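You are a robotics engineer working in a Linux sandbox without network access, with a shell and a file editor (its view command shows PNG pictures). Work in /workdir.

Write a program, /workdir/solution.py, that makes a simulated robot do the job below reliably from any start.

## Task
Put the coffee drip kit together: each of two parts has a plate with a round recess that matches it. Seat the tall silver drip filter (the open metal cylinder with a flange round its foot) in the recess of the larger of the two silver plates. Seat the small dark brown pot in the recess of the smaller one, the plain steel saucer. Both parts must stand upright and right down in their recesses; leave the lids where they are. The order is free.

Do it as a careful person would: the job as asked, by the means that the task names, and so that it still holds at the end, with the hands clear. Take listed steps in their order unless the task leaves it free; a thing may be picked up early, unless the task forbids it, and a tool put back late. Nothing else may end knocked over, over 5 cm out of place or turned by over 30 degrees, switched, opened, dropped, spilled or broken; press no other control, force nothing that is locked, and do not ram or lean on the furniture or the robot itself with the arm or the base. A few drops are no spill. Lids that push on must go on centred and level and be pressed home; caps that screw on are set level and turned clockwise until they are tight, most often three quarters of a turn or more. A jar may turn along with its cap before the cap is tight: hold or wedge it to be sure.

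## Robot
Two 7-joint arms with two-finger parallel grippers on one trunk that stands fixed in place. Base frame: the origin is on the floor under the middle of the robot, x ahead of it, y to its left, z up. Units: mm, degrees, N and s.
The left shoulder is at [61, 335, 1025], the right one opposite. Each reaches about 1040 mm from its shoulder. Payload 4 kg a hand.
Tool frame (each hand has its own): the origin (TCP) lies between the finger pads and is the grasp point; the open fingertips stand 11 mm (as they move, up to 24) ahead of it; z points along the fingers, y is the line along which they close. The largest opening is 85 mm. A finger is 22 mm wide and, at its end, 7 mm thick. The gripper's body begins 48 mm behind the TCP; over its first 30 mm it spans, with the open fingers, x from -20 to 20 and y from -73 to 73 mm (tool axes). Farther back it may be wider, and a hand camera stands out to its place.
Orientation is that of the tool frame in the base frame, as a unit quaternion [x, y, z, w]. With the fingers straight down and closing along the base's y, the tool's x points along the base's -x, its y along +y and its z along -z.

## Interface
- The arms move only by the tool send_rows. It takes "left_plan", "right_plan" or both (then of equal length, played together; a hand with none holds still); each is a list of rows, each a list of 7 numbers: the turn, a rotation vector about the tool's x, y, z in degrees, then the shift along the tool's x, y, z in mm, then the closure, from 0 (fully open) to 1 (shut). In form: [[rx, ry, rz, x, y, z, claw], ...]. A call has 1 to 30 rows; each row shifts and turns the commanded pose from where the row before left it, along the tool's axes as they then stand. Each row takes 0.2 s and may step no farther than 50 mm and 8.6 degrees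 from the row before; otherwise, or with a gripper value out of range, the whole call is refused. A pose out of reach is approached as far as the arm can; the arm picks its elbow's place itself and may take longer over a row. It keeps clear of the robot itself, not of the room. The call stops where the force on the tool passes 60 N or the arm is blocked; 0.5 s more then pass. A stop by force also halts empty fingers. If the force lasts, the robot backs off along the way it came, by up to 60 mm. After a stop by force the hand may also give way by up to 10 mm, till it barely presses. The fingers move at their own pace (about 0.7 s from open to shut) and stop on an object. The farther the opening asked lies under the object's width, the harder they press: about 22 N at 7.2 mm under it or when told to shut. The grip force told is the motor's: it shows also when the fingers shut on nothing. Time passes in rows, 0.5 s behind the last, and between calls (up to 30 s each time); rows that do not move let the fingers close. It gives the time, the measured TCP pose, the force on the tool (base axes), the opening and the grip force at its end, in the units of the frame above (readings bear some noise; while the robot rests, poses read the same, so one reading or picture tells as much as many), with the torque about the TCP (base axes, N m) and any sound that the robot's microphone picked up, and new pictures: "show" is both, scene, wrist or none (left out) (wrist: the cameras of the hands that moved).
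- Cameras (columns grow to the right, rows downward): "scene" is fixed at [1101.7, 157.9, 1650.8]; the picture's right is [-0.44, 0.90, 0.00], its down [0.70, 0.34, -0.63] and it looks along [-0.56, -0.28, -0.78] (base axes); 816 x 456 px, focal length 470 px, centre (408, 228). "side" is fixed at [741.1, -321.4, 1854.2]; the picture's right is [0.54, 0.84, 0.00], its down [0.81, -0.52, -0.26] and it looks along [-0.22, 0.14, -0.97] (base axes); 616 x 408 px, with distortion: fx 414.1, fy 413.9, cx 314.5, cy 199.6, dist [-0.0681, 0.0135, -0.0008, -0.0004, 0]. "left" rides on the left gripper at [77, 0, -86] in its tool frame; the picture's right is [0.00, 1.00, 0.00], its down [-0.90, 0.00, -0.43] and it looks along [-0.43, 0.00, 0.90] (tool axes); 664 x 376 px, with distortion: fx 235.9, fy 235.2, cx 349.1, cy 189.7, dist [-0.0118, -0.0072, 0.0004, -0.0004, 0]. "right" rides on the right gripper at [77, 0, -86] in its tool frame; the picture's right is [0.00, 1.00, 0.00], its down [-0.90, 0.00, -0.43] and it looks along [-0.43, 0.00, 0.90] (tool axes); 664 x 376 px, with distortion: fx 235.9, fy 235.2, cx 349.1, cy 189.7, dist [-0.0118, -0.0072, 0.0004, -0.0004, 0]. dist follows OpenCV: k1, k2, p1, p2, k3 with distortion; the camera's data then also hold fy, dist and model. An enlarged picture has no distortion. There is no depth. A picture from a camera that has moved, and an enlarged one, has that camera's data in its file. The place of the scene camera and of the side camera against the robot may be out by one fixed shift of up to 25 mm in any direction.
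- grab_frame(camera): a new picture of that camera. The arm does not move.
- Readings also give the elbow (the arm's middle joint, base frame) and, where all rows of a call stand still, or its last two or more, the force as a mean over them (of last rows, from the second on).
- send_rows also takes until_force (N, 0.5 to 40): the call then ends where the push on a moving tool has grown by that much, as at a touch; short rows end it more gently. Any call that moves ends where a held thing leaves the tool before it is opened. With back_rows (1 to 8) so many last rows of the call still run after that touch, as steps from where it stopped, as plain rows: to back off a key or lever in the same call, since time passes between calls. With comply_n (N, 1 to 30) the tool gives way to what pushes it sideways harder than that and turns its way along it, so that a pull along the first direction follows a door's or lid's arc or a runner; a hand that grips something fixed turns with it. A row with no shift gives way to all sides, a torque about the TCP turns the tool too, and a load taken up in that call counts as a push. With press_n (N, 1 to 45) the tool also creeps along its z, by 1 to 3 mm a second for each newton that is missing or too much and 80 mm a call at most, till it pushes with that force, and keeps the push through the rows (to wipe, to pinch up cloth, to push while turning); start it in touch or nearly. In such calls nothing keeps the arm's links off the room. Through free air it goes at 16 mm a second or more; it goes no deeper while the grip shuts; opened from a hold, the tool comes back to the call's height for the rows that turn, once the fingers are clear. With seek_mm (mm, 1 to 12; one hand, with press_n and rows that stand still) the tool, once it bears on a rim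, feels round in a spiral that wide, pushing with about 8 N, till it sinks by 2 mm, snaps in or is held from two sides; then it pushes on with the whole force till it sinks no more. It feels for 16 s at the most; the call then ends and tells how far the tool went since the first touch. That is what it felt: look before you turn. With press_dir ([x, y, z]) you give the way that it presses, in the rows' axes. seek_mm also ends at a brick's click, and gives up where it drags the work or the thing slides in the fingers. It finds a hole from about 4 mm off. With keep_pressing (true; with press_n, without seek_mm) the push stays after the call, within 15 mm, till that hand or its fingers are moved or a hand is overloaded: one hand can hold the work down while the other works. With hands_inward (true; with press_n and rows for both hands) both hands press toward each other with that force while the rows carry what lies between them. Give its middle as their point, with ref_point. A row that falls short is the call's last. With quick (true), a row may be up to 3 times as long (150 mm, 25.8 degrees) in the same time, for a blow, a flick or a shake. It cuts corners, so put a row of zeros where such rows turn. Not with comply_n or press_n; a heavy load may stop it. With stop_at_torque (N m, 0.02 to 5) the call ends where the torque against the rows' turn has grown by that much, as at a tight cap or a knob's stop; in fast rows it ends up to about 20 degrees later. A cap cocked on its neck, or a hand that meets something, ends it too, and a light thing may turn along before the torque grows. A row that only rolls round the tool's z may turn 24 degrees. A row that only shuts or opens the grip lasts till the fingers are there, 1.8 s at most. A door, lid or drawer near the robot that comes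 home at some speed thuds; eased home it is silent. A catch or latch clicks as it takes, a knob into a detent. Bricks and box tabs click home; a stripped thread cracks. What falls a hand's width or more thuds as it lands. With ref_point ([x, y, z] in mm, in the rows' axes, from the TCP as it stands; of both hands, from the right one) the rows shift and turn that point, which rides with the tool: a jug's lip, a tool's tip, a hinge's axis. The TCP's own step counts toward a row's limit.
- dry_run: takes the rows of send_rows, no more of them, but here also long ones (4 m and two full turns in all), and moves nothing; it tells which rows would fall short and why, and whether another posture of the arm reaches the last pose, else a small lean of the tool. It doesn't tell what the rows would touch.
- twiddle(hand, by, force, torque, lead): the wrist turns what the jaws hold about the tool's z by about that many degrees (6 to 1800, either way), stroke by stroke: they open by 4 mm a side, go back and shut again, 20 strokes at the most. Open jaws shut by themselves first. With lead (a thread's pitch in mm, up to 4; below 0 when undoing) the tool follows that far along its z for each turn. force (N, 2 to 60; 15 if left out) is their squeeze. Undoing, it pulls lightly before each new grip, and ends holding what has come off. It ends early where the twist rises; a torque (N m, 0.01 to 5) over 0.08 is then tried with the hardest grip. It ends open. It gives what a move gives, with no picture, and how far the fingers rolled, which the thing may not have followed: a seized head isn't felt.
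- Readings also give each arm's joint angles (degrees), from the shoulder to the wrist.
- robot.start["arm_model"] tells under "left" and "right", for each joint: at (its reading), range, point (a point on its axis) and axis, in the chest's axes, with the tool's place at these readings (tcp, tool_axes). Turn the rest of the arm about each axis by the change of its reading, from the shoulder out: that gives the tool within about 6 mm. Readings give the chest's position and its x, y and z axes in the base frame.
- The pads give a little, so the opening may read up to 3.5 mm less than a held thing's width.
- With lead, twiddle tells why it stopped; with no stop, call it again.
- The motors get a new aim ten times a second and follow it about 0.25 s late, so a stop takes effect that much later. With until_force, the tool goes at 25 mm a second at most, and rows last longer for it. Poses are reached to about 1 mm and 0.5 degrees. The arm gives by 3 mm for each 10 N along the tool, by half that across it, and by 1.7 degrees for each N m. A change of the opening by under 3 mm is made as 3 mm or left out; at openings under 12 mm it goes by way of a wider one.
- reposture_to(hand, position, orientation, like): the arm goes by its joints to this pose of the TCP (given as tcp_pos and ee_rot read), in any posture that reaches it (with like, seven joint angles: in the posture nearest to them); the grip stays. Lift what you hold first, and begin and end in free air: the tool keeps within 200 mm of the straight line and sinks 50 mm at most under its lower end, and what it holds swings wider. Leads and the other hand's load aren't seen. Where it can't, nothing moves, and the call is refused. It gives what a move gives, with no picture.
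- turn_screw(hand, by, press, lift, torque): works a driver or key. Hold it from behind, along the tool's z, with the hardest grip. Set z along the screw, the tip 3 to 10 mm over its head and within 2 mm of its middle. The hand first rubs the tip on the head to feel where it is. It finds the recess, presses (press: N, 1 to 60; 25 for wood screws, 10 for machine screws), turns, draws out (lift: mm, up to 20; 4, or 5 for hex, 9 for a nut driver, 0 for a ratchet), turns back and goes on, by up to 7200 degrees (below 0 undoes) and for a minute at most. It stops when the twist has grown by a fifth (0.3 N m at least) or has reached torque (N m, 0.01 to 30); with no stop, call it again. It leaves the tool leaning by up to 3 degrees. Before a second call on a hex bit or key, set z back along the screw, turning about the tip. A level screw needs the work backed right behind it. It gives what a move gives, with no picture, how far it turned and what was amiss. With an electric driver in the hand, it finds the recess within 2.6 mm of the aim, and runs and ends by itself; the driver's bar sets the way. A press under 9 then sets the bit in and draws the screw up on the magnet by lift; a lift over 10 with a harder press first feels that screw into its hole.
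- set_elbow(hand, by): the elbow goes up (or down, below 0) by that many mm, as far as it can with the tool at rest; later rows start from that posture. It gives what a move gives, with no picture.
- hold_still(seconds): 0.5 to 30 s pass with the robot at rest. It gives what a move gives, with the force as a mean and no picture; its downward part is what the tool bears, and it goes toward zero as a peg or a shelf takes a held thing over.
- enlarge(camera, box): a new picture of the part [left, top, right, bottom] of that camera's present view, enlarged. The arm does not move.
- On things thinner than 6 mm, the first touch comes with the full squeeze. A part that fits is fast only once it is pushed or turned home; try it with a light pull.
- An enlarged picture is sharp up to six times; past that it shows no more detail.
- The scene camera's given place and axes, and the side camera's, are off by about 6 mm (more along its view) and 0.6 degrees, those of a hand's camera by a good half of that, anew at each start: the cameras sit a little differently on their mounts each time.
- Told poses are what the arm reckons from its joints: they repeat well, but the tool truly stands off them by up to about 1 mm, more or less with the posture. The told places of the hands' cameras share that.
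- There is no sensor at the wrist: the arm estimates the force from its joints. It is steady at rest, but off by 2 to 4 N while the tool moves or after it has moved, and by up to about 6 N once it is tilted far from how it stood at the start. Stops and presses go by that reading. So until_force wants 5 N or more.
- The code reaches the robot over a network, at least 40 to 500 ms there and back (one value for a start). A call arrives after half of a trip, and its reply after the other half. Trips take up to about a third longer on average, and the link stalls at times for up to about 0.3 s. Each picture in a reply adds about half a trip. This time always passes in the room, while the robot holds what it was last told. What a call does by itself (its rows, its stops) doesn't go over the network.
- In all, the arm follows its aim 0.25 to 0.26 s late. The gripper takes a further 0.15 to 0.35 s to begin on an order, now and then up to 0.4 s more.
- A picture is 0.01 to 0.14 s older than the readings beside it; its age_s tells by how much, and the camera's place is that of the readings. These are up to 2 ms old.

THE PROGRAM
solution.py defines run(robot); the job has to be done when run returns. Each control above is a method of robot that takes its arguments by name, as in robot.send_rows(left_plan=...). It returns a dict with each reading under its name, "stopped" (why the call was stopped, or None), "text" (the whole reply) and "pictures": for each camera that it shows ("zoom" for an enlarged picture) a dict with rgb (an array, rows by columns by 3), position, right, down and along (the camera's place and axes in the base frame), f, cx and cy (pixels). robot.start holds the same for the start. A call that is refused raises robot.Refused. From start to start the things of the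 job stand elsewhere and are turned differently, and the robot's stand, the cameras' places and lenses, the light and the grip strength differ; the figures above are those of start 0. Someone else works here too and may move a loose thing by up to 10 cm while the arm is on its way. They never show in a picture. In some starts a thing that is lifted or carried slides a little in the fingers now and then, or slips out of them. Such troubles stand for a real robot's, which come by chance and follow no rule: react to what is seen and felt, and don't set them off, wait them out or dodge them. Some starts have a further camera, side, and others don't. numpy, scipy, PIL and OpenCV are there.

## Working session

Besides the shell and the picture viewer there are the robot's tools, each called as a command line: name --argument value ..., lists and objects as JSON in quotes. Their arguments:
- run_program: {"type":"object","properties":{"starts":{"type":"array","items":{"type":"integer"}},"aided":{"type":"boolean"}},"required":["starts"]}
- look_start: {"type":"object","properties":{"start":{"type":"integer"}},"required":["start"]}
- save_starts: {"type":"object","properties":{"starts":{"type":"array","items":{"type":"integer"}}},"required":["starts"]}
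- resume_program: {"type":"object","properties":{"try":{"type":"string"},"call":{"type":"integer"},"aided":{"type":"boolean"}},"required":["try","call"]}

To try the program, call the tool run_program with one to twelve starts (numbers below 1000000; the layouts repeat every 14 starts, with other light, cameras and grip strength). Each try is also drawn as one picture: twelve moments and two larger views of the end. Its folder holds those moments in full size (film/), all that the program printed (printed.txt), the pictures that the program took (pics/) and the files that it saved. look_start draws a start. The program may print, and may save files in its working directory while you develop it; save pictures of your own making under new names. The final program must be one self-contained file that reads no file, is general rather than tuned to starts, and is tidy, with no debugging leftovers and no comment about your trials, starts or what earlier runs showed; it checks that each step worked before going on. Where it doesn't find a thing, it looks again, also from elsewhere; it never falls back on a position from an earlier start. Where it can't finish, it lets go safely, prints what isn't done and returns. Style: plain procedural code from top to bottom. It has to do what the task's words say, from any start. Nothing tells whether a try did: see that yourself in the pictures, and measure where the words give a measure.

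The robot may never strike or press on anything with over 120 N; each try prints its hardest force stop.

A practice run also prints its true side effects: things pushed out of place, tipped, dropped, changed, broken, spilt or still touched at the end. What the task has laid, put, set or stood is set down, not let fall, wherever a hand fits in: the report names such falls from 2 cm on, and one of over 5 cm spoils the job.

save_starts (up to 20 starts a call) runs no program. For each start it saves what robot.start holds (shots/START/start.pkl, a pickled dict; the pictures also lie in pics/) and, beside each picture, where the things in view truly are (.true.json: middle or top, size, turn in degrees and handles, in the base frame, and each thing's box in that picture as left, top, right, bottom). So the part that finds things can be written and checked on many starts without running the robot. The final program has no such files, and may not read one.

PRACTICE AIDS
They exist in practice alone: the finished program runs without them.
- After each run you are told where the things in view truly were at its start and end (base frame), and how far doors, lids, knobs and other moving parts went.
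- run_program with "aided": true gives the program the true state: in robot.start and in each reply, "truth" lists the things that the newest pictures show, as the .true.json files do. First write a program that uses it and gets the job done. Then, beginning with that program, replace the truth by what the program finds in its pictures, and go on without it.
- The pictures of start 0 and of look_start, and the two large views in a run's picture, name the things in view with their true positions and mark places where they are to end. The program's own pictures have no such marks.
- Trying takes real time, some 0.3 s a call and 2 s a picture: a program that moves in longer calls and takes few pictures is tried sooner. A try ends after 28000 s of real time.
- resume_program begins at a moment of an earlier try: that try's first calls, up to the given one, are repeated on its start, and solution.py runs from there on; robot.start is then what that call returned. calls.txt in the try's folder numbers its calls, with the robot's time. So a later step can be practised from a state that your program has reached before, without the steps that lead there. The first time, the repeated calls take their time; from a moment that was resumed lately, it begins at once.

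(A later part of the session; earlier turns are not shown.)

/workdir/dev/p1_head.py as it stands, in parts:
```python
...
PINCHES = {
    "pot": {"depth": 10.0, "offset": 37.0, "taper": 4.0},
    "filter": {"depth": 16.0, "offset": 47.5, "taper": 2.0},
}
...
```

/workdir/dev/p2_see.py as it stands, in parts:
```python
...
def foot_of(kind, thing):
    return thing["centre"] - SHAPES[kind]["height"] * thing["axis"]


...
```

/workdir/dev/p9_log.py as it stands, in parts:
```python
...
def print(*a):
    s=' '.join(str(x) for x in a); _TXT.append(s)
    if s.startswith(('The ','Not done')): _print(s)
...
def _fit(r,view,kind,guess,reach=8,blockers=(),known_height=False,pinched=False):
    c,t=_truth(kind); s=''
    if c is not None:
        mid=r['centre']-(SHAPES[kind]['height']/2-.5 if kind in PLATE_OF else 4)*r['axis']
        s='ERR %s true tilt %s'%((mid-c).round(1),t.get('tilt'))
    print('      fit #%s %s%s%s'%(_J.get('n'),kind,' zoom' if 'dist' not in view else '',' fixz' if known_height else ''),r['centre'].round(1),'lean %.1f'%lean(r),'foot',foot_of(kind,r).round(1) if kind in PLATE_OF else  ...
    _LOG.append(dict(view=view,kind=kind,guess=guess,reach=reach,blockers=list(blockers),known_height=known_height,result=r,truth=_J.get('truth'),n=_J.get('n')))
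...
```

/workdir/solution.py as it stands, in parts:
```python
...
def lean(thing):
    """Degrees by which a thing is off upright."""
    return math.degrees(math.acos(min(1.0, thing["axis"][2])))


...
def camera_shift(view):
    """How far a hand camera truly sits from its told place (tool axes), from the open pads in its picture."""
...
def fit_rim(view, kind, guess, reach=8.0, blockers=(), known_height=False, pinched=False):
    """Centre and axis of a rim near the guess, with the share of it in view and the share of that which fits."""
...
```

View /workdir/runs/013_start102/film.png

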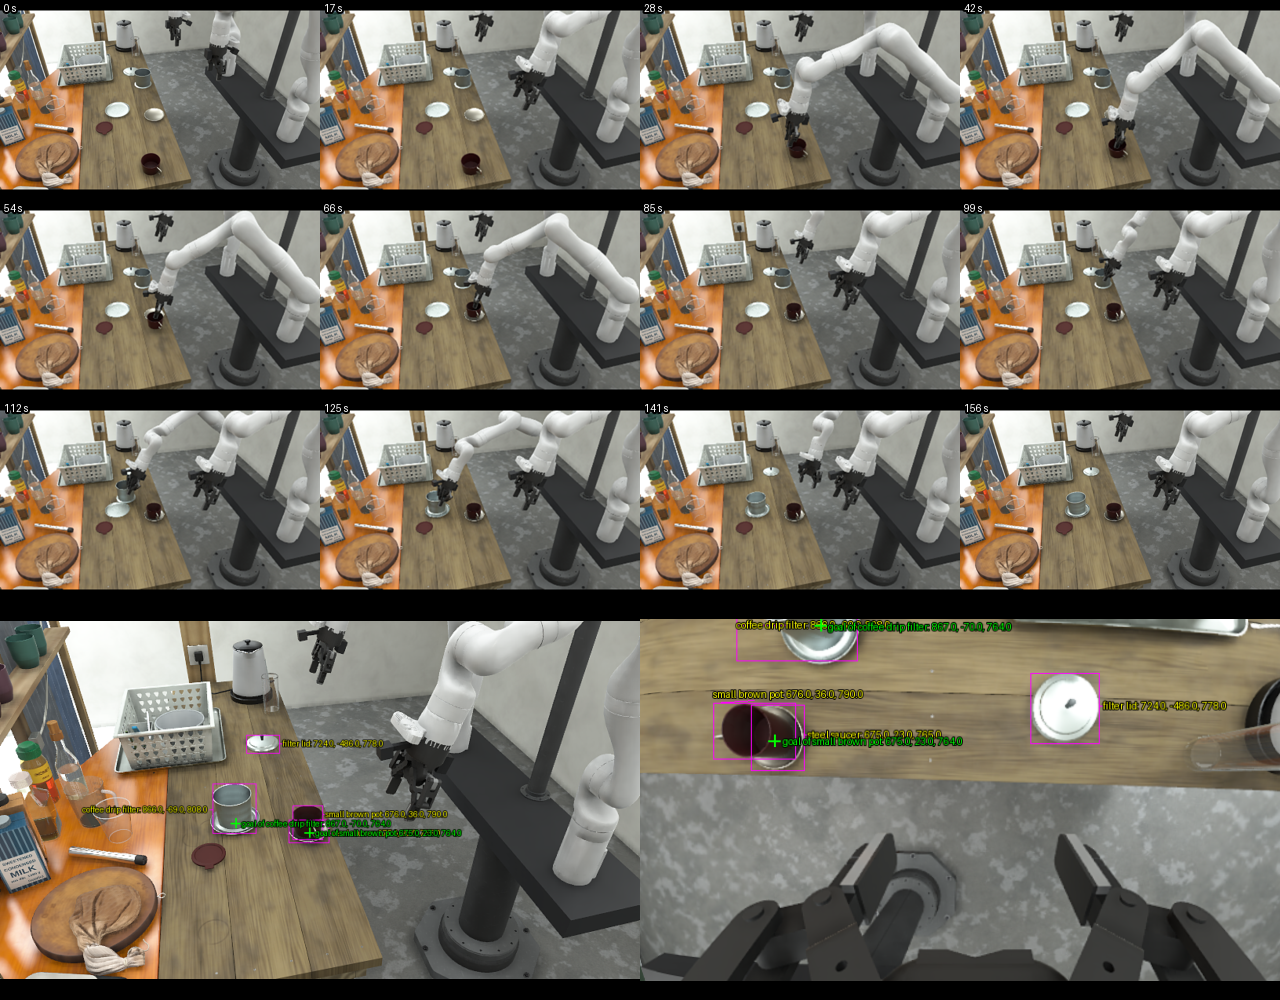

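run_program --starts '[112,113,48271,90217,135790,246813,333331,417009,524287,650123,777781,912345]'

```text
start 112: the program ran to its end; ended at 105 s after 98 calls; force stops 0; side effects: none; picture: runs/014_start112/film.png
truly, at the start (base frame, mm): coffee drip filter middle [777.0, -292.0, 804.0], turned 169.0 degrees; phin plate top [769.0, -84.0, 764.0], turned 2.0 degrees; small brown pot middle [765.0, 208.0, 786.0], turned -105.0 degrees; tin saucer top [796.0, 68.0, 764.0], turned -90.0 degrees; tall glass middle [747.0, -687.0, 835.0], turned -88.0 degrees
truly, at the end (base frame, mm): coffee drip filter middle [768.0, -84.0, 808.0], turned -175.0 degrees; phin plate top [769.0, -84.0, 764.0], turned 2.0 degrees; small brown pot middle [800.0, 81.0, 790.0], turned -111.0 degrees; tin saucer top [796.0, 68.0, 764.0], turned -90.0 degrees; filter lid middle [808.0, -435.0, 778.0], turned -88.0 degrees; filter plate middle [769.0, -84.0, 765.0], turned 2.0 degrees
The pot is seated in the saucer.
The filter is seated in the plate.

start 113: the program ran to its end; ended at 125 s after 104 calls; force stops 0; side effects: none; picture: runs/014_start113/film.png
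truly, at the start (base frame, mm): coffee drip filter middle [837.0, -288.0, 804.0], turned 83.0 degrees; phin plate top [837.0, -109.0, 764.0], turned -93.0 degrees; small brown pot middle [926.0, 385.0, 786.0], turned -95.0 degrees; tin saucer top [859.0, 54.0, 764.0], turned 121.0 degrees
truly, at the end (base frame, mm): coffee drip filter middle [836.0, -109.0, 808.0], turned 94.0 degrees; phin plate top [837.0, -109.0, 764.0], turned -93.0 degrees; small brown pot middle [863.0, 67.0, 790.0], turned -114.0 degrees; tin saucer top [859.0, 54.0, 764.0], turned 121.0 degrees; filter lid middle [787.0, -456.0, 778.0], turned -93.0 degrees
truly, parts that move: tare button slides from 0 (shut) to 1 (open) mm: -0 at the start, -0 to -0 on the way, -0 at the end; power button slides from 0 (shut) to 1 (open) mm: -0 at the start, -0 to -0 on the way, -0 at the end
The pot is seated in the saucer.
The filter is seated in the plate.

start 48271: the program ran to its end; ended at 128 s after 98 calls; force stops 0; side effects: none; picture: runs/014_start48271/film.png
truly, at the start (base frame, mm): coffee drip filter middle [768.0, -294.0, 804.0], turned 131.0 degrees; phin plate top [833.0, -135.0, 764.0], turned -92.0 degrees; small brown pot middle [880.0, 289.0, 786.0], turned -165.0 degrees; tin saucer top [863.0, 136.0, 764.0], turned -61.0 degrees
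truly, at the end (base frame, mm): coffee drip filter middle [833.0, -135.0, 808.0], turned 141.0 degrees; phin plate top [833.0, -135.0, 764.0], turned -92.0 degrees; small brown pot middle [877.0, 137.0, 790.0], turned -174.0 degrees; tin saucer top [863.0, 136.0, 764.0], turned -61.0 degrees; filter lid middle [792.0, -484.0, 778.0], turned -92.0 degrees; filter plate middle [833.0, -135.0, 765.0], turned -92.0 degrees
The pot is seated in the saucer.
The filter is seated in the plate.

start 90217: the program ran to its end; ended at 122 s after 104 calls; force stops 0; side effects: none; picture: runs/014_start90217/film.png
truly, at the start (base frame, mm): coffee drip filter middle [837.0, -288.0, 804.0], turned 83.0 degrees; phin plate top [837.0, -109.0, 764.0], turned -93.0 degrees; small brown pot middle [926.0, 385.0, 786.0], turned -95.0 degrees; tin saucer top [859.0, 54.0, 764.0], turned 121.0 degrees
truly, at the end (base frame, mm): coffee drip filter middle [837.0, -108.0, 808.0], turned 96.0 degrees; phin plate top [837.0, -109.0, 764.0], turned -93.0 degrees; small brown pot middle [866.0, 67.0, 790.0], turned -121.0 degrees; tin saucer top [859.0, 54.0, 764.0], turned 121.0 degrees; filter lid middle [787.0, -456.0, 778.0], turned -93.0 degrees
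truly, parts that move: tare button slides from 0 (shut) to 1 (open) mm: -0 at the start, -0 to -0 on the way, -0 at the end; power button slides from 0 (shut) to 1 (open) mm: -0 at the start, -0 to -0 on the way, -0 at the end
The pot is seated in the saucer.
The filter is seated in the plate.

start 135790: the program ran to its end; ended at 170 s after 106 calls; force stops 0; side effects: none; picture: runs/014_start135790/film.png
truly, at the start (base frame, mm): coffee drip filter middle [673.0, -310.0, 804.0], turned 121.0 degrees; phin plate top [867.0, -70.0, 764.0], turned -1.0 degrees; small brown pot middle [765.0, 382.0, 786.0], turned -62.0 degrees; tin saucer top [675.0, 23.0, 764.0], turned 55.0 degrees; steel saucer middle [675.0, 23.0, 765.0], turned 55.0 degrees
truly, at the end (base frame, mm): coffee drip filter middle [865.0, -67.0, 808.0], turned 134.0 degrees; phin plate top [867.0, -70.0, 764.0], turned -1.0 degrees; small brown pot middle [675.0, 36.0, 790.0], turned -91.0 degrees; tin saucer top [675.0, 23.0, 764.0], turned 55.0 degrees; filter lid middle [724.0, -486.0, 778.0], turned -92.0 degrees; steel saucer middle [675.0, 23.0, 765.0], turned 55.0 degrees
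truly, parts that move: tare button slides from 0 (shut) to 1 (open) mm: -0 at the start, -0 to -0 on the way, -0 at the end; power button slides from 0 (shut) to 1 (open) mm: -0 at the start, -0 to -0 on the way, -0 at the end
The pot is seated in the saucer.
The filter is seated in the plate.

start 246813: the program ran to its end; ended at 116 s after 111 calls; force stops 0; side effects: none; picture: runs/014_start246813/film.png
truly, at the start (base frame, mm): coffee drip filter middle [811.0, -328.0, 804.0], turned -74.0 degrees; phin plate top [825.0, -122.0, 764.0], turned -88.0 degrees; small brown pot middle [727.0, 354.0, 786.0], turned -166.0 degrees; tin saucer top [802.0, 45.0, 764.0], turned 95.0 degrees
truly, at the end (base frame, mm): coffee drip filter middle [823.0, -121.0, 808.0], turned -60.0 degrees; phin plate top [825.0, -122.0, 764.0], turned -88.0 degrees; small brown pot middle [817.0, 45.0, 790.0], turned 178.0 degrees; tin saucer top [802.0, 45.0, 764.0], turned 95.0 degrees; filter lid middle [807.0, -472.0, 778.0], turned -88.0 degrees
The pot is seated in the saucer.
The filter is seated in the plate.

start 333331: the program ran to its end; ended at 127 s after 113 calls; force stops 0; side effects: none; picture: runs/014_start333331/film.png
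truly, at the start (base frame, mm): coffee drip filter middle [634.0, -350.0, 804.0], turned -104.0 degrees; phin plate top [754.0, -164.0, 764.0], turned -95.0 degrees; small brown pot middle [842.0, 344.0, 786.0], turned 116.0 degrees; tin saucer top [775.0, 148.0, 764.0], turned 32.0 degrees; tall glass middle [602.0, -753.0, 835.0], turned -95.0 degrees
truly, at the end (base frame, mm): coffee drip filter middle [754.0, -164.0, 808.0], turned -90.0 degrees; phin plate top [754.0, -164.0, 764.0], turned -95.0 degrees; small brown pot middle [781.0, 137.0, 790.0], turned 105.0 degrees; tin saucer top [775.0, 148.0, 764.0], turned 32.0 degrees; filter lid middle [693.0, -510.0, 778.0], turned -95.0 degrees; filter plate middle [754.0, -164.0, 765.0], turned -95.0 degrees; steel saucer middle [775.0, 148.0, 765.0], turned 32.0 degrees
truly, parts that move: tare button slides from 0 (shut) to 1 (open) mm: -0 at the start, -0 to -0 on the way, -0 at the end
The pot is seated in the saucer.
The filter is seated in the plate.

start 417009: the program ran to its end; ended at 101 s after 104 calls; force stops 0; side effects: none; picture: runs/014_start417009/film.png
truly, at the start (base frame, mm): coffee drip filter middle [634.0, -350.0, 804.0], turned -104.0 degrees; phin plate top [754.0, -164.0, 764.0], turned -95.0 degrees; small brown pot middle [842.0, 344.0, 786.0], turned 116.0 degrees; tin saucer top [775.0, 148.0, 764.0], turned 32.0 degrees; filter plate middle [754.0, -164.0, 765.0], turned -95.0 degrees; filter lid middle [693.0, -510.0, 778.0], turned -95.0 degrees
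truly, at the end (base frame, mm): coffee drip filter middle [755.0, -164.0, 808.0], turned -91.0 degrees; phin plate top [754.0, -164.0, 764.0], turned -95.0 degrees; small brown pot middle [778.0, 134.0, 790.0], turned 103.0 degrees; tin saucer top [775.0, 148.0, 764.0], turned 32.0 degrees; filter lid middle [693.0, -510.0, 778.0], turned -95.0 degrees; filter plate middle [754.0, -164.0, 765.0], turned -95.0 degrees; steel saucer middle [775.0, 148.0, 765.0], turned 32.0 degrees
truly, parts that move: tare button slides from 0 (shut) to 1 (open) mm: -0 at the start, -0 to -0 on the way, -0 at the end
The pot is seated in the saucer.
The filter is seated in the plate.

start 524287: the program ran to its end; ended at 179 s after 113 calls; force stops 0; side effects: none; picture: runs/014_start524287/film.png
truly, at the start (base frame, mm): coffee drip filter middle [837.0, -288.0, 804.0], turned 83.0 degrees; phin plate top [837.0, -109.0, 764.0], turned -93.0 degrees; small brown pot middle [926.0, 385.0, 786.0], turned -95.0 degrees; tin saucer top [859.0, 54.0, 764.0], turned 121.0 degrees
truly, at the end (base frame, mm): coffee drip filter middle [837.0, -108.0, 808.0], turned 95.0 degrees; phin plate top [837.0, -109.0, 764.0], turned -93.0 degrees; small brown pot middle [865.0, 66.0, 790.0], turned -113.0 degrees; tin saucer top [859.0, 54.0, 764.0], turned 121.0 degrees; filter lid middle [787.0, -456.0, 778.0], turned -93.0 degrees
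truly, parts that move: tare button slides from 0 (shut) to 1 (open) mm: -0 at the start, -0 to -0 on the way, -0 at the end; power button slides from 0 (shut) to 1 (open) mm: -0 at the start, -0 to -0 on the way, -0 at the end
The pot is seated in the saucer.
The filter is seated in the plate.

start 650123: the program ran to its end; ended at 128 s after 102 calls; force stops 0; side effects: none; picture: runs/014_start650123/film.png
truly, at the start (base frame, mm): coffee drip filter middle [634.0, -350.0, 804.0], turned -104.0 degrees; phin plate top [754.0, -164.0, 764.0], turned -95.0 degrees; small brown pot middle [842.0, 344.0, 786.0], turned 116.0 degrees; tin saucer top [775.0, 148.0, 764.0], turned 32.0 degrees; steel saucer middle [775.0, 148.0, 765.0], turned 32.0 degrees
truly, at the end (base frame, mm): coffee drip filter middle [755.0, -165.0, 808.0], turned -92.0 degrees; phin plate top [754.0, -164.0, 764.0], turned -95.0 degrees; small brown pot middle [778.0, 136.0, 790.0], turned 100.0 degrees; tin saucer top [775.0, 148.0, 764.0], turned 32.0 degrees; filter lid middle [693.0, -510.0, 778.0], turned -95.0 degrees; filter plate middle [754.0, -164.0, 765.0], turned -95.0 degrees; steel saucer middle [775.0, 148.0, 765.0], turned 32.0 degrees
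truly, parts that move: tare button slides from 0 (shut) to 1 (open) mm: -0 at the start, -0 to -0 on the way, -0 at the end; power button slides from 0 (shut) to 1 (open) mm: -0 at the start, -0 to -0 on the way, -0 at the end
The pot is seated in the saucer.
The filter is seated in the plate.

start 777781: the program ran to its end; ended at 134 s after 102 calls; force stops 0; side effects: none; picture: runs/014_start777781/film.png
truly, at the start (base frame, mm): coffee drip filter middle [738.0, -296.0, 804.0], turned -174.0 degrees; phin plate top [821.0, -101.0, 764.0], turned -87.0 degrees; small brown pot middle [738.0, 266.0, 786.0], turned -78.0 degrees; tin saucer top [846.0, 57.0, 764.0], turned 130.0 degrees
truly, at the end (base frame, mm): coffee drip filter middle [820.0, -100.0, 808.0], turned -161.0 degrees; phin plate top [821.0, -101.0, 764.0], turned -87.0 degrees; small brown pot middle [847.0, 70.0, 790.0], turned -91.0 degrees; tin saucer top [846.0, 57.0, 764.0], turned 130.0 degrees; filter lid middle [809.0, -452.0, 778.0], turned -87.0 degrees
The pot is seated in the saucer.
The filter is seated in the plate.

start 912345: the program ran to its end; ended at 122 s after 118 calls; force stops 0; side effects: none; picture: runs/014_start912345/film.png
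truly, at the start (base frame, mm): coffee drip filter middle [811.0, -328.0, 804.0], turned -74.0 degrees; phin plate top [825.0, -122.0, 764.0], turned -88.0 degrees; small brown pot middle [727.0, 354.0, 786.0], turned -166.0 degrees; tin saucer top [802.0, 45.0, 764.0], turned 95.0 degrees
truly, at the end (base frame, mm): coffee drip filter middle [825.0, -122.0, 808.0], turned -61.0 degrees; phin plate top [825.0, -122.0, 764.0], turned -88.0 degrees; small brown pot middle [815.0, 40.0, 790.0], turned 166.0 degrees; tin saucer top [802.0, 45.0, 764.0], turned 95.0 degrees; filter lid middle [807.0, -472.0, 778.0], turned -88.0 degrees
The pot is seated in the saucer.
The filter is seated in the plate.
```

```bash
cd /workdir && cat > /tmp/chk2.py <<'E'
import math
D={112:((768,-84),(769,-84),(800,81,-111),(796,68)),113:((836,-109),(837,-109),(863,67,-114),(859,54)),48271:((833,-135),(833,-135),(877,137,-174),(863,136)),90217:((837,-108),(837,-109),(866,67,-121),(859,54)),135790:((865,-67),(867,-70),(675,36,-91),(675,23)),246813:((823,-121),(825,-122),(817,45,178),(802,45)),333331:((754,-164),(754,-164),(781,137,105),(775,148)),417009:((755,-164),(754,-164),(778,134,103),(775,148)),524287:((837,-108),(837,-109),(865,66,-113),(859,54)),650123:((755,-165),(754,-164),(778,136,100),(775,148)),777781:((820,-100),(821,-101),(847,70,-91),(846,57)),912345:((825,-122),(825,-122),(815,40,166),(802,45))}
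for s,(f,p,o,c) in D.items():
    a=math.radians(o[2]); print(s, s%14, round(math.dist(f,p),1), round(math.dist((o[0]+15*math.cos(a),o[1]+15*math.sin(a)),c),1))
E
python3 /tmp/chk2.py; cut -c1-220 runs/014_start912345/calls.txt | head -130
```

```text
112 0 1.0 1.7
113 1 1.0 2.2
48271 13 0.0 1.1
90217 1 1.0 0.7
135790 4 3.6 2.0
246813 7 2.2 0.5
333331 5 0.0 4.1
417009 5 1.0 0.7
524287 1 1.0 1.8
650123 5 1.4 2.8
777781 11 1.4 2.1
912345 7 0.0 2.1
1 8.4 s reposture_to
2 16.0 s reposture_to
3 17.3 s send_rows
4 17.4 s grab_frame
5 17.9 s enlarge
6 20.6 s send_rows
7 20.7 s grab_frame
8 20.9 s enlarge
9 23.9 s send_rows
10 23.9 s grab_frame
11 27.6 s send_rows
12 29.5 s send_rows
13 29.6 s grab_frame
14 31.0 s send_rows
15 31.1 s grab_frame
16 32.6 s send_rows
17 32.7 s grab_frame
18 34.2 s send_rows
19 34.3 s grab_frame
20 35.8 s send_rows
21 35.9 s grab_frame
22 39.9 s send_rows
23 41.7 s send_rows
24 43.0 s send_rows
25 44.7 s send_rows
26 44.8 s grab_frame
27 44.9 s enlarge
28 46.4 s send_rows
29 46.4 s grab_frame
30 46.6 s enlarge
31 48.5 s send_rows
32 48.6 s grab_frame
33 51.6 s send_rows
34 53.4 s send_rows
35 53.5 s grab_frame
36 55.1 s send_rows
37 55.1 s grab_frame
38 56.8 s send_rows
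39 56.9 s grab_frame
40 58.0 s send_rows
41 58.0 s grab_frame
42 59.1 s send_rows
43 59.2 s grab_frame
44 60.3 s send_rows
45 60.4 s grab_frame
46 61.5 s send_rows
47 61.5 s grab_frame
48 62.7 s send_rows
49 62.8 s grab_frame
50 65.1 s send_rows
51 65.1 s grab_frame
52 67.5 s send_rows
53 67.6 s grab_frame
54 69.5 s send_rows
55 70.9 s send_rows
56 72.8 s send_rows
57 72.9 s grab_frame
58 73.0 s enlarge
59 73.9 s send_rows
60 74.0 s grab_frame
61 74.1 s enlarge
62 75.7 s send_rows
63 77.3 s reposture_to
64 79.6 s send_rows
65 79.7 s grab_frame
66 80.0 s enlarge
67 81.7 s send_rows
68 81.7 s grab_frame
69 81.9 s enlarge
70 84.3 s send_rows
71 84.3 s grab_frame
72 87.2 s send_rows
73 88.9 s send_rows
74 89.0 s grab_frame
75 91.2 s send_rows
76 91.3 s grab_frame
77 93.6 s send_rows
78 93.6 s grab_frame
79 95.1 s send_rows
80 95.2 s grab_frame
81 96.2 s send_rows
82 96.3 s grab_frame
83 97.4 s send_rows
84 97.5 s grab_frame
85 98.6 s send_rows
86 98.6 s grab_frame
87 99.9 s send_rows
88 99.9 s grab_frame
89 101.0 s send_rows
90 101.1 s grab_frame
91 102.2 s send_rows
92 102.2 s grab_frame
93 104.9 s send_rows
94 105.0 s grab_frame
95 106.9 s send_rows
96 106.9 s grab_frame
97 109.4 s send_rows
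98 110.5 s send_rows
99 112.2 s send_rows
100 112.3 s grab_frame
101 112.4 s enlarge
102 113.3 s send_rows
103 113.3 s grab_frame
104 113.5 s enlarge
105 114.9 s send_rows
106 115.0 s grab_frame
107 115.1 s enlarge
108 116.0 s send_rows
109 116.0 s grab_frame
110 116.2 s enlarge
111 117.6 s send_rows
112 117.7 s grab_frame
113 117.8 s enlarge
114 118.8 s send_rows
115 118.8 s grab_frame
116 119.0 s enlarge
117 120.6 s send_rows
118 122.1 s reposture_to
```

View /workdir/runs/014_start135790/film.png

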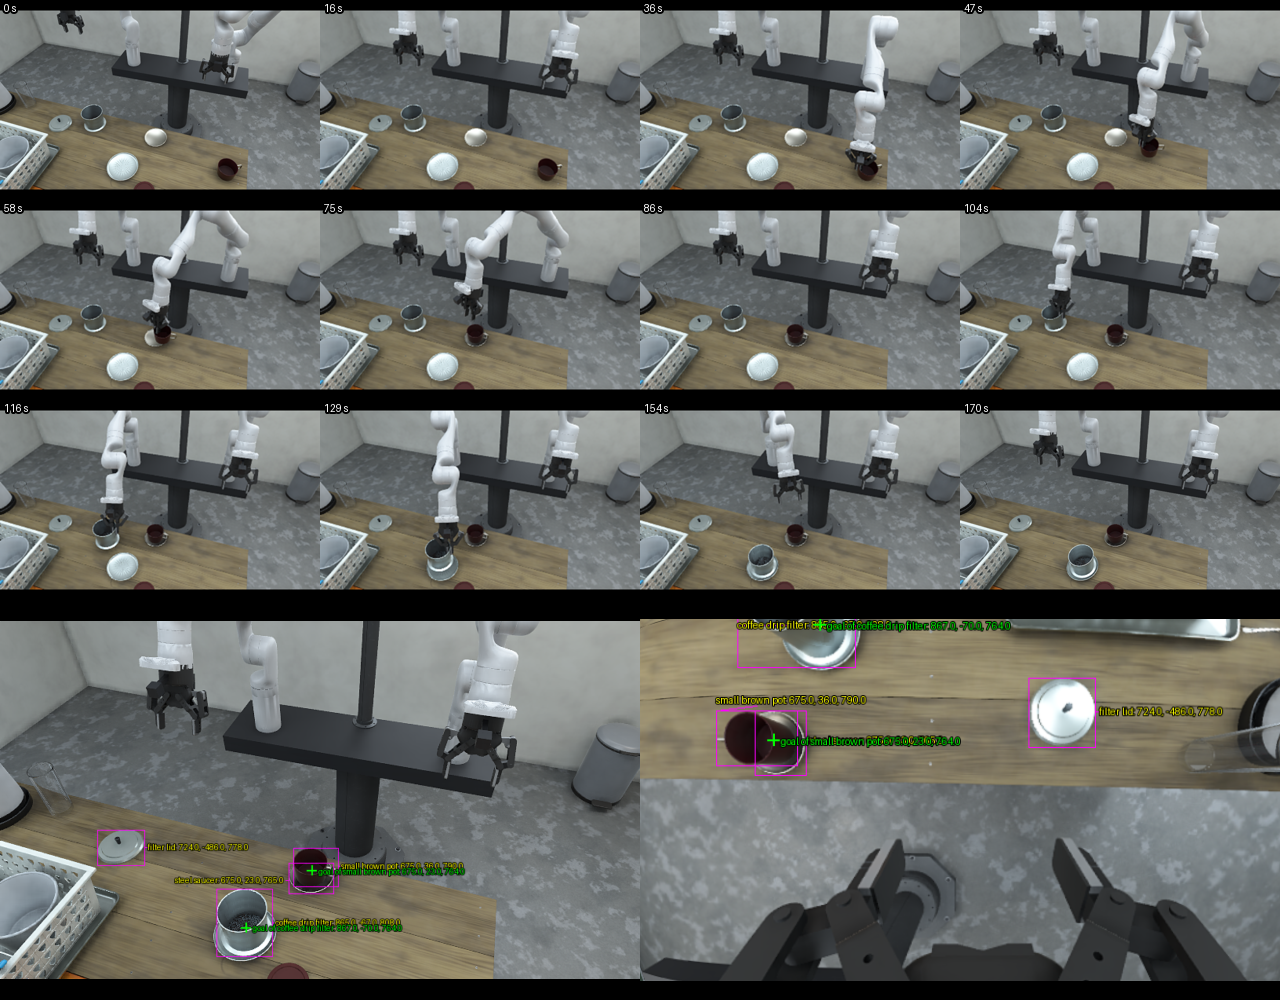

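```bash
cd /workdir && python3 - <<'E'
import glob,re
for d in sorted(glob.glob('runs/01[34]_start*')):
    s=''.join({'send_rows':'m','grab_frame':'g','enlarge':'E','reposture_to':'R'}[l.split()[3]] for l in open(d+'/calls.txt') if l.strip())
    s=s.replace('mgE','L').replace('mg','.')
    print(d.split('start')[1].rjust(7), len(re.findall(r'L\.m\.',s)), s)
E
ls runs/014_start912345/pics | head -40
```

```text
    100 2 RRLL.m.........mmLLmRLL.m............mmLLmRLLmRLLmR
    101 2 RRLL.m...........mmLLmRLL.m...........mmmLLmRLLLLmR
    102 3 RRLL.m.LL.m............mmLLmRLL.m..............mmmLLLLLLmR
    103 3 RRLL.m.LL.m...........mmLLmRLL.m............mmLLmRLLmRLLmR
    104 2 RRLL.m..........mmLLmRLL.m............mmLLmRLLmRLLmR
    105 2 RRLL.m.............mmLLmRLL.m............mmLLLLLLmR
    106 3 RRLL.m.LL.m.........mmLLmRLL.m............mmLLmRLLLLmR
    107 2 RRLL.m...........mmLLmRLL.m............mmLLmRLLmRLLmR
    108 3 RRLL.m.LL.m...........mmLLmRLL.m............mmLLmRLLmRLLmR
    109 3 RRLL.m.LL.m............mmLLmRLL.m............mmLLmRLLmRLLmR
    110 3 RRLL.m............mmLLmRLL.m..mmmLL.m...........mmLLmRLLmRLLmR
    111 2 RRLL.m..........mmLLmRLL.m...........mmLLmRLLmRLLmR
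    112 2 RRLL.m.........mmLLmRLL.m............mmLLmRLLmRLLmR
    113 2 RRLL.m.............mmLLmRLL.m...........mmLLmRLLmRLLmR
 135790 2 RRLL.m.............mmLLmRLL.m..............mmLLLLLLmR
 246813 3 RRLL.m.LL.m............mmLLmRLL.m............mmLLLLLLmR
 333331 3 RRLL.m.LL.m...........mmLLmRLL.m............mmLLmRLLmRLLmR
 417009 2 RRLL.m............mmLLmRLL.m............mmLLmRLLmRLLmR
  48271 2 RRLL.m..........mmLLmRLL.m...........mmLLmRLLmRLLmR
 524287 3 RRLL.m.LL.m............mmLLmRLL.m...........mmLLmRLLmRLLmR
 650123 2 RRLL.m...........mmLLmRLL.m............mmLLmRLLmRLLmR
 777781 2 RRLL.m...........mmLLmRLL.m............mmLLmRLLmRLLmR
  90217 2 RRLL.m.............mmLLmRLL.m...........mmLLmRLLmRLLmR
 912345 3 RRLL.m.....mmmLL.m..........mmLLmRLL.m............mmLLLLLLmR
000_left.json
000_left.png
000_right.json
000_right.png
000_scene.json
000_scene.png
000_side.json
000_side.png
006_left.json
006_left.png
007_zoom.json
007_zoom.png
009_left.json
009_left.png
010_zoom.json
010_zoom.png
013_left.json
013_left.png
017_left.json
017_left.png
019_left.json
019_left.png
021_left.json
021_left.png
023_left.json
023_left.png
026_left.json
026_left.png
032_left.json
032_left.png
033_zoom.json
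033_zoom.png
035_left.json
035_left.png
036_zoom.json
036_zoom.png
039_left.json
039_left.png
042_left.json
042_left.png
```

```bash
cd /workdir && python3 - <<'E'
import glob,cv2,numpy as np,os
def sheet(files,out,cols=3):
    ims=[]
    for f in files:
        im=cv2.resize(cv2.imread(f),(520,294)); cv2.putText(im,f.split('/')[1][4:]+' '+os.path.basename(f),(5,18),0,0.55,(0,255,255),2); ims.append(im)
    while len(ims)%cols: ims.append(np.zeros_like(ims[0]))
    cv2.imwrite(out,np.vstack([np.hstack(ims[i:i+cols]) for i in range(0,len(ims),cols)]))
a=sorted(glob.glob('runs/014_start912345/pics/*_left.png'))[4:10]
b=sorted(glob.glob('runs/013_start110/pics/*_right.png'))[1:7]
sheet(a+b,'/tmp/slips.png')
fs=[]
for d in ['013_start102','013_start103','013_start106','013_start108','013_start109','014_start246813','014_start333331','014_start524287']:
    l=sorted(glob.glob(f'runs/{d}/pics/*_left.png')); fs+= [l[3]]
sheet(fs,'/tmp/moved.png')
E
```

```text
(no output)
```

View /tmp/slips.png

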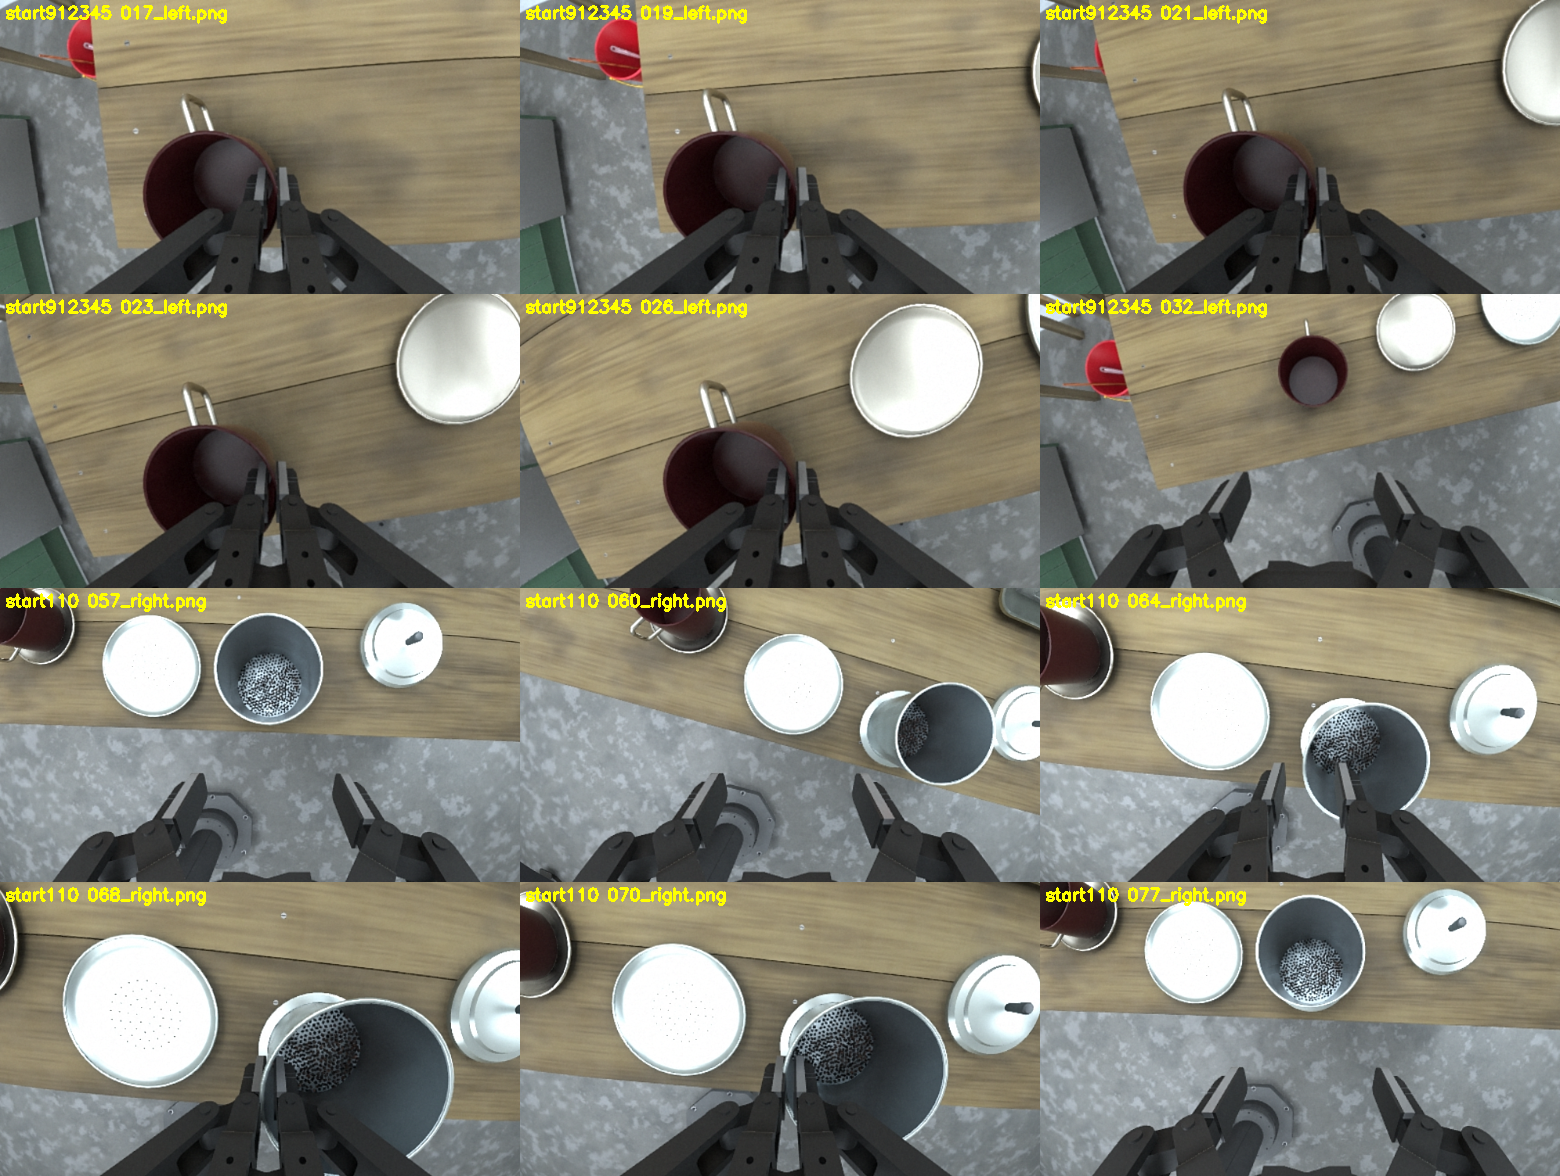

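View /tmp/moved.png

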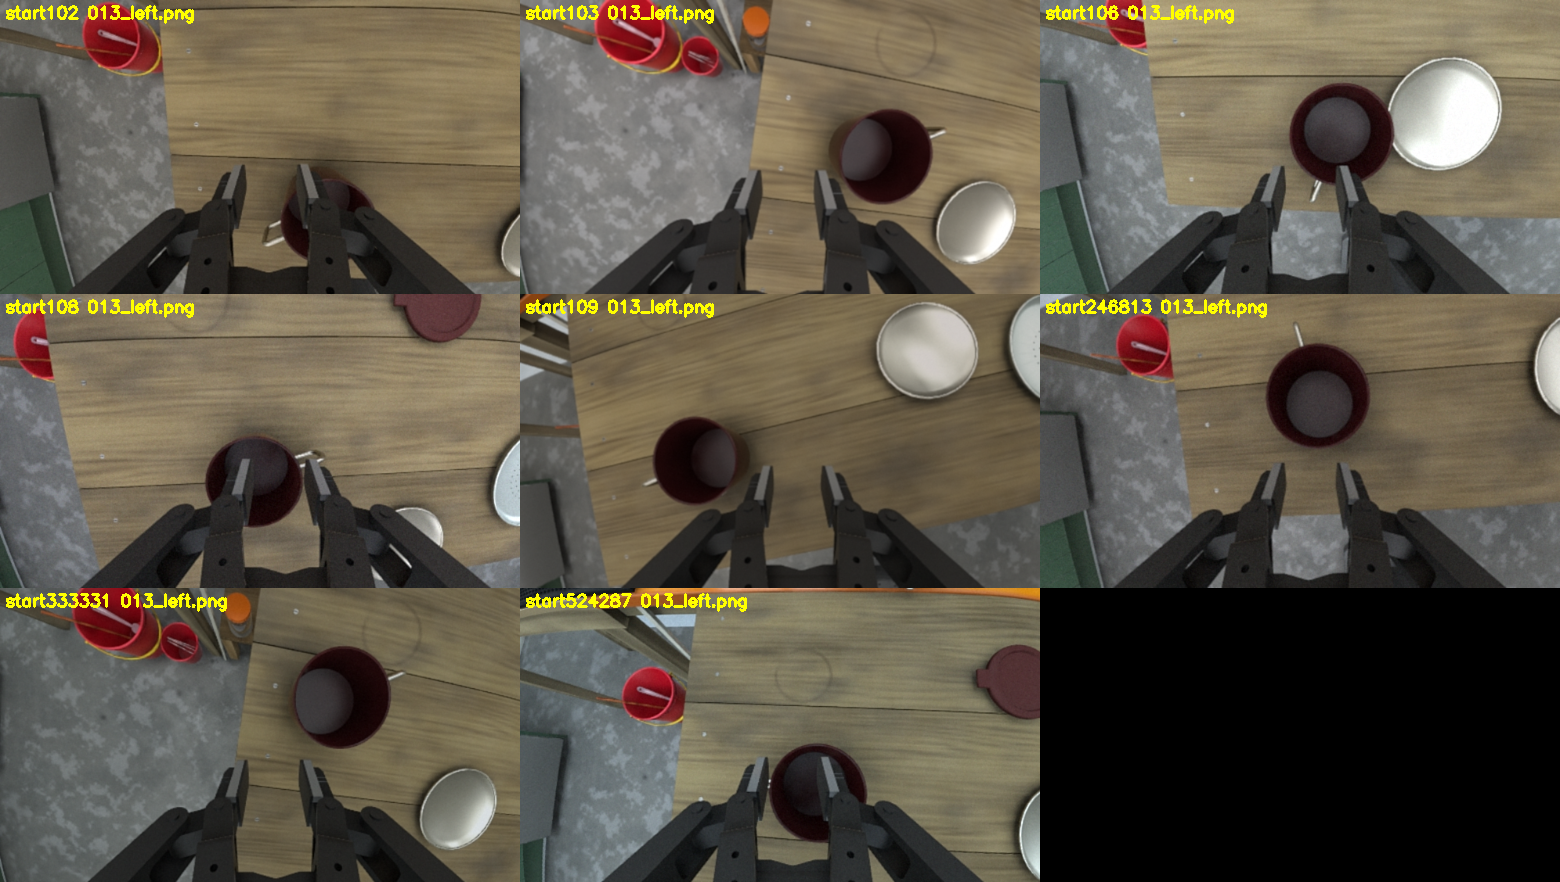

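```bash
cd /workdir && cat runs/014_start912345/pics/026_left.json; echo; cat runs/014_start912345/pics/010_zoom.json; echo; cat > /tmp/rep.py <<'E'
import json,sys,numpy as np,glob
from PIL import Image
sys.path.insert(0,'/workdir')
sys.dont_write_bytecode=True
import solution as S
np.set_printoptions(precision=1,suppress=True)
def load(f,opening,shift=np.zeros(3),tool=None):
    j=json.load(open(f+'.json')); v={k:(np.array(x,float) if isinstance(x,list) else x) for k,x in j.items()}
    v['rgb']=np.array(Image.open(f+'.png').convert('RGB'))
    if tool is None:
        a=np.arctan2(.43,.90); loc=np.array([[0,1,0],[-np.cos(a),0,-np.sin(a)],[-np.sin(a),0,np.cos(a)]])
        axes=np.array([v['right'],v['down'],v['along']]).T@loc
        tool=(v['position']-axes@S.CAMERA,axes)
    v['tool']=tool; v['opening']=opening; v['position']=v['position']+tool[1]@shift
    return v
E
python3 - <<'E'
exec(open('/tmp/rep.py').read())
d='/workdir/runs/014_start912345/pics/'
sh,m=S.camera_shift(load(d+'006_left',85)); print(sh,m)
v=load(d+'009_left',85,sh); z=load(d+'010_zoom',85,sh,v['tool'])
g={'centre':np.array([802,45,768.]),'axis':S.UP}
a=S.fit_rim(v,'saucer',g,10); print(a); p=S.fit_rim(z,'saucer',a,3); print(p)
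for n in ['017','019','021','023','026']:
    v=load(d+n+'_left',4,sh)
    pos,ax=v['tool']
    h=S.fit_rim(v,'pot',{'centre':pos-37*ax[:,1]+10*S.UP,'axis':S.UP},14,pinched=True)
    r=S.fit_rim(v,'saucer',p,5,[('pot',h)],known_height=True)
    f=S.fit_rim(v,'saucer',p,10,[('pot',h)])
    print(n,'held',(h['centre']-pos)@ax,round(S.lean(h),1),h['seen'],round(h['support'],2),'| plate',r['centre'],r['seen'],round(r['support'],2),'free',f['centre'],round(f['support'],2))
E
```

```text
{"position": [796.4, 141.7, 934.8], "right": [-0.2489, -0.9658, -0.0729], "down": [-0.9553, 0.2323, 0.1829], "along": [-0.1597, 0.1152, -0.9804], "f": 235.9, "cx": 349.1, "cy": 189.7, "fy": 235.2, "dist": [-0.0118, -0.0072, 0.0004, -0.0004, 0], "model": "radial", "age_s": 0.031}
{"position": [746.4, 60.0, 1029.8], "right": [-0.3691, -0.9294, -0.0001], "down": [-0.9245, 0.3672, 0.102], "along": [-0.0947, 0.0376, -0.9948], "f": 525.1, "cx": 347.8, "cy": 367.1, "age_s": 0.032}
[ 1.5  0.8 -4.2] 0.8902122378349304
{'centre': array([801.4,  44. , 769. ]), 'axis': array([-0.,  0.,  1.]), 'seen': 1.0, 'support': 1.0}
{'centre': array([801.1,  44. , 768.9]), 'axis': array([-0.,  0.,  1.]), 'seen': 1.0, 'support': 1.0}
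017 held [  4.2 -37.   -5.7] 0.3 0.5083333333333333 1.0 | plate [801.1  44.  768.9] 0.0 0.0 free [801.1  44.  768.9] 0.0
019 held [  3.8 -37.7  -4.5] 5.9 0.5 1.0 | plate [801.1  44.  768.9] 0.09166666666666666 0.0 free [801.1  44.  768.9] 0.0
021 held [  3.9 -37.4  -4.8] 0.3 0.5083333333333333 0.98 | plate [800.9  45.5 768.9] 0.4166666666666667 0.96 free [801.   44.9 768.1] 1.0
023 held [  3.8 -37.5  -4.7] 0.5 0.5 0.98 | plate [801.5  45.4 768.9] 0.6833333333333333 0.96 free [801.6  45.8 769.5] 1.0
026 held [  2.8 -37.6  -4.4] 4.8 0.5 0.95 | plate [801.7  44.8 768.9] 1.0 1.0 free [801.7  45.1 769.5] 1.0
```

```bash
cd /workdir && python3 - <<'E'
exec(open('/tmp/rep.py').read())
def replay(d,hand,first,names,part,sign,plate):
    sh,m=S.camera_shift(load(d+first,85))
    hold=None
    for n in names:
        v=load(d+n+'_'+hand,4,sh); pos,ax=v['tool']
        g={'centre':pos+sign*S.PINCHES[part]['offset']*ax[:,1]+S.PINCHES[part]['depth']*S.UP,'axis':S.UP} if hold is None else {'centre':pos+ax@hold[0],'axis':ax@hold[1]}
        h=S.fit_rim(v,part,g,14,pinched=True)
        hold=((h['centre']-pos)@ax,h['axis']@ax)
        if n==names[0]: h0=hold
        print(n,'tcp',pos,'hold',hold[0],'axis deg',np.degrees(hold[1][:2]),'slid %.1f swung %.1f'%(np.linalg.norm(hold[0]-h0[0]),np.degrees(np.arccos(min(1,hold[1]@h0[1])))),'foot',S.foot_of(part,h),'sup %.2f'%h['support'])
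replay('runs/014_start912345/pics/','left','006_left',['017','019','021','023','026'],'pot',-1,None)
replay('runs/013_start110/pics/','right','057_right',['068','070'],'filter',1,None)
E
```

```text
017 tcp [710.2 314.8 802.1] hold [  4.2 -37.   -5.7] axis deg [20.2 -3.9] slid 0.0 swung 0.0 foot [713.2 351.  760.3] sup 1.00
019 tcp [709.9 314.2 831.1] hold [  3.9 -37.5  -4.7] axis deg [14.7 -3.9] slid 1.2 swung 5.7 foot [718.2 350.7 788.5] sup 1.00
021 tcp [725.3 263.2 831.6] hold [  3.9 -37.4  -4.8] axis deg [14.7 -4. ] slid 1.0 swung 5.8 foot [732.  299.7 789. ] sup 0.98
023 tcp [737.  212.9 830.8] hold [  3.8 -37.5  -4.7] axis deg [14.7 -4. ] slid 1.2 swung 5.7 foot [745.6 249.1 788. ] sup 0.98
026 tcp [747.8 162.  832.1] hold [  2.8 -37.6  -4.4] axis deg [10.1 -4.1] slid 2.1 swung 10.5 foot [762.7 196.6 789. ] sup 0.95
068 tcp [ 721.7 -214.   831.9] hold [  6.6  47.6 -13.7] axis deg [14.5  2.1] slid 0.0 swung 0.0 foot [ 733.5 -259.4  761.4] sup 1.00
070 tcp [ 721.5 -213.3  859.6] hold [ 2.7 47.9  3.8] axis deg [15.2  2. ] slid 17.9 swung 1.0 foot [ 733.2 -259.7  771.2] sup 1.00
```

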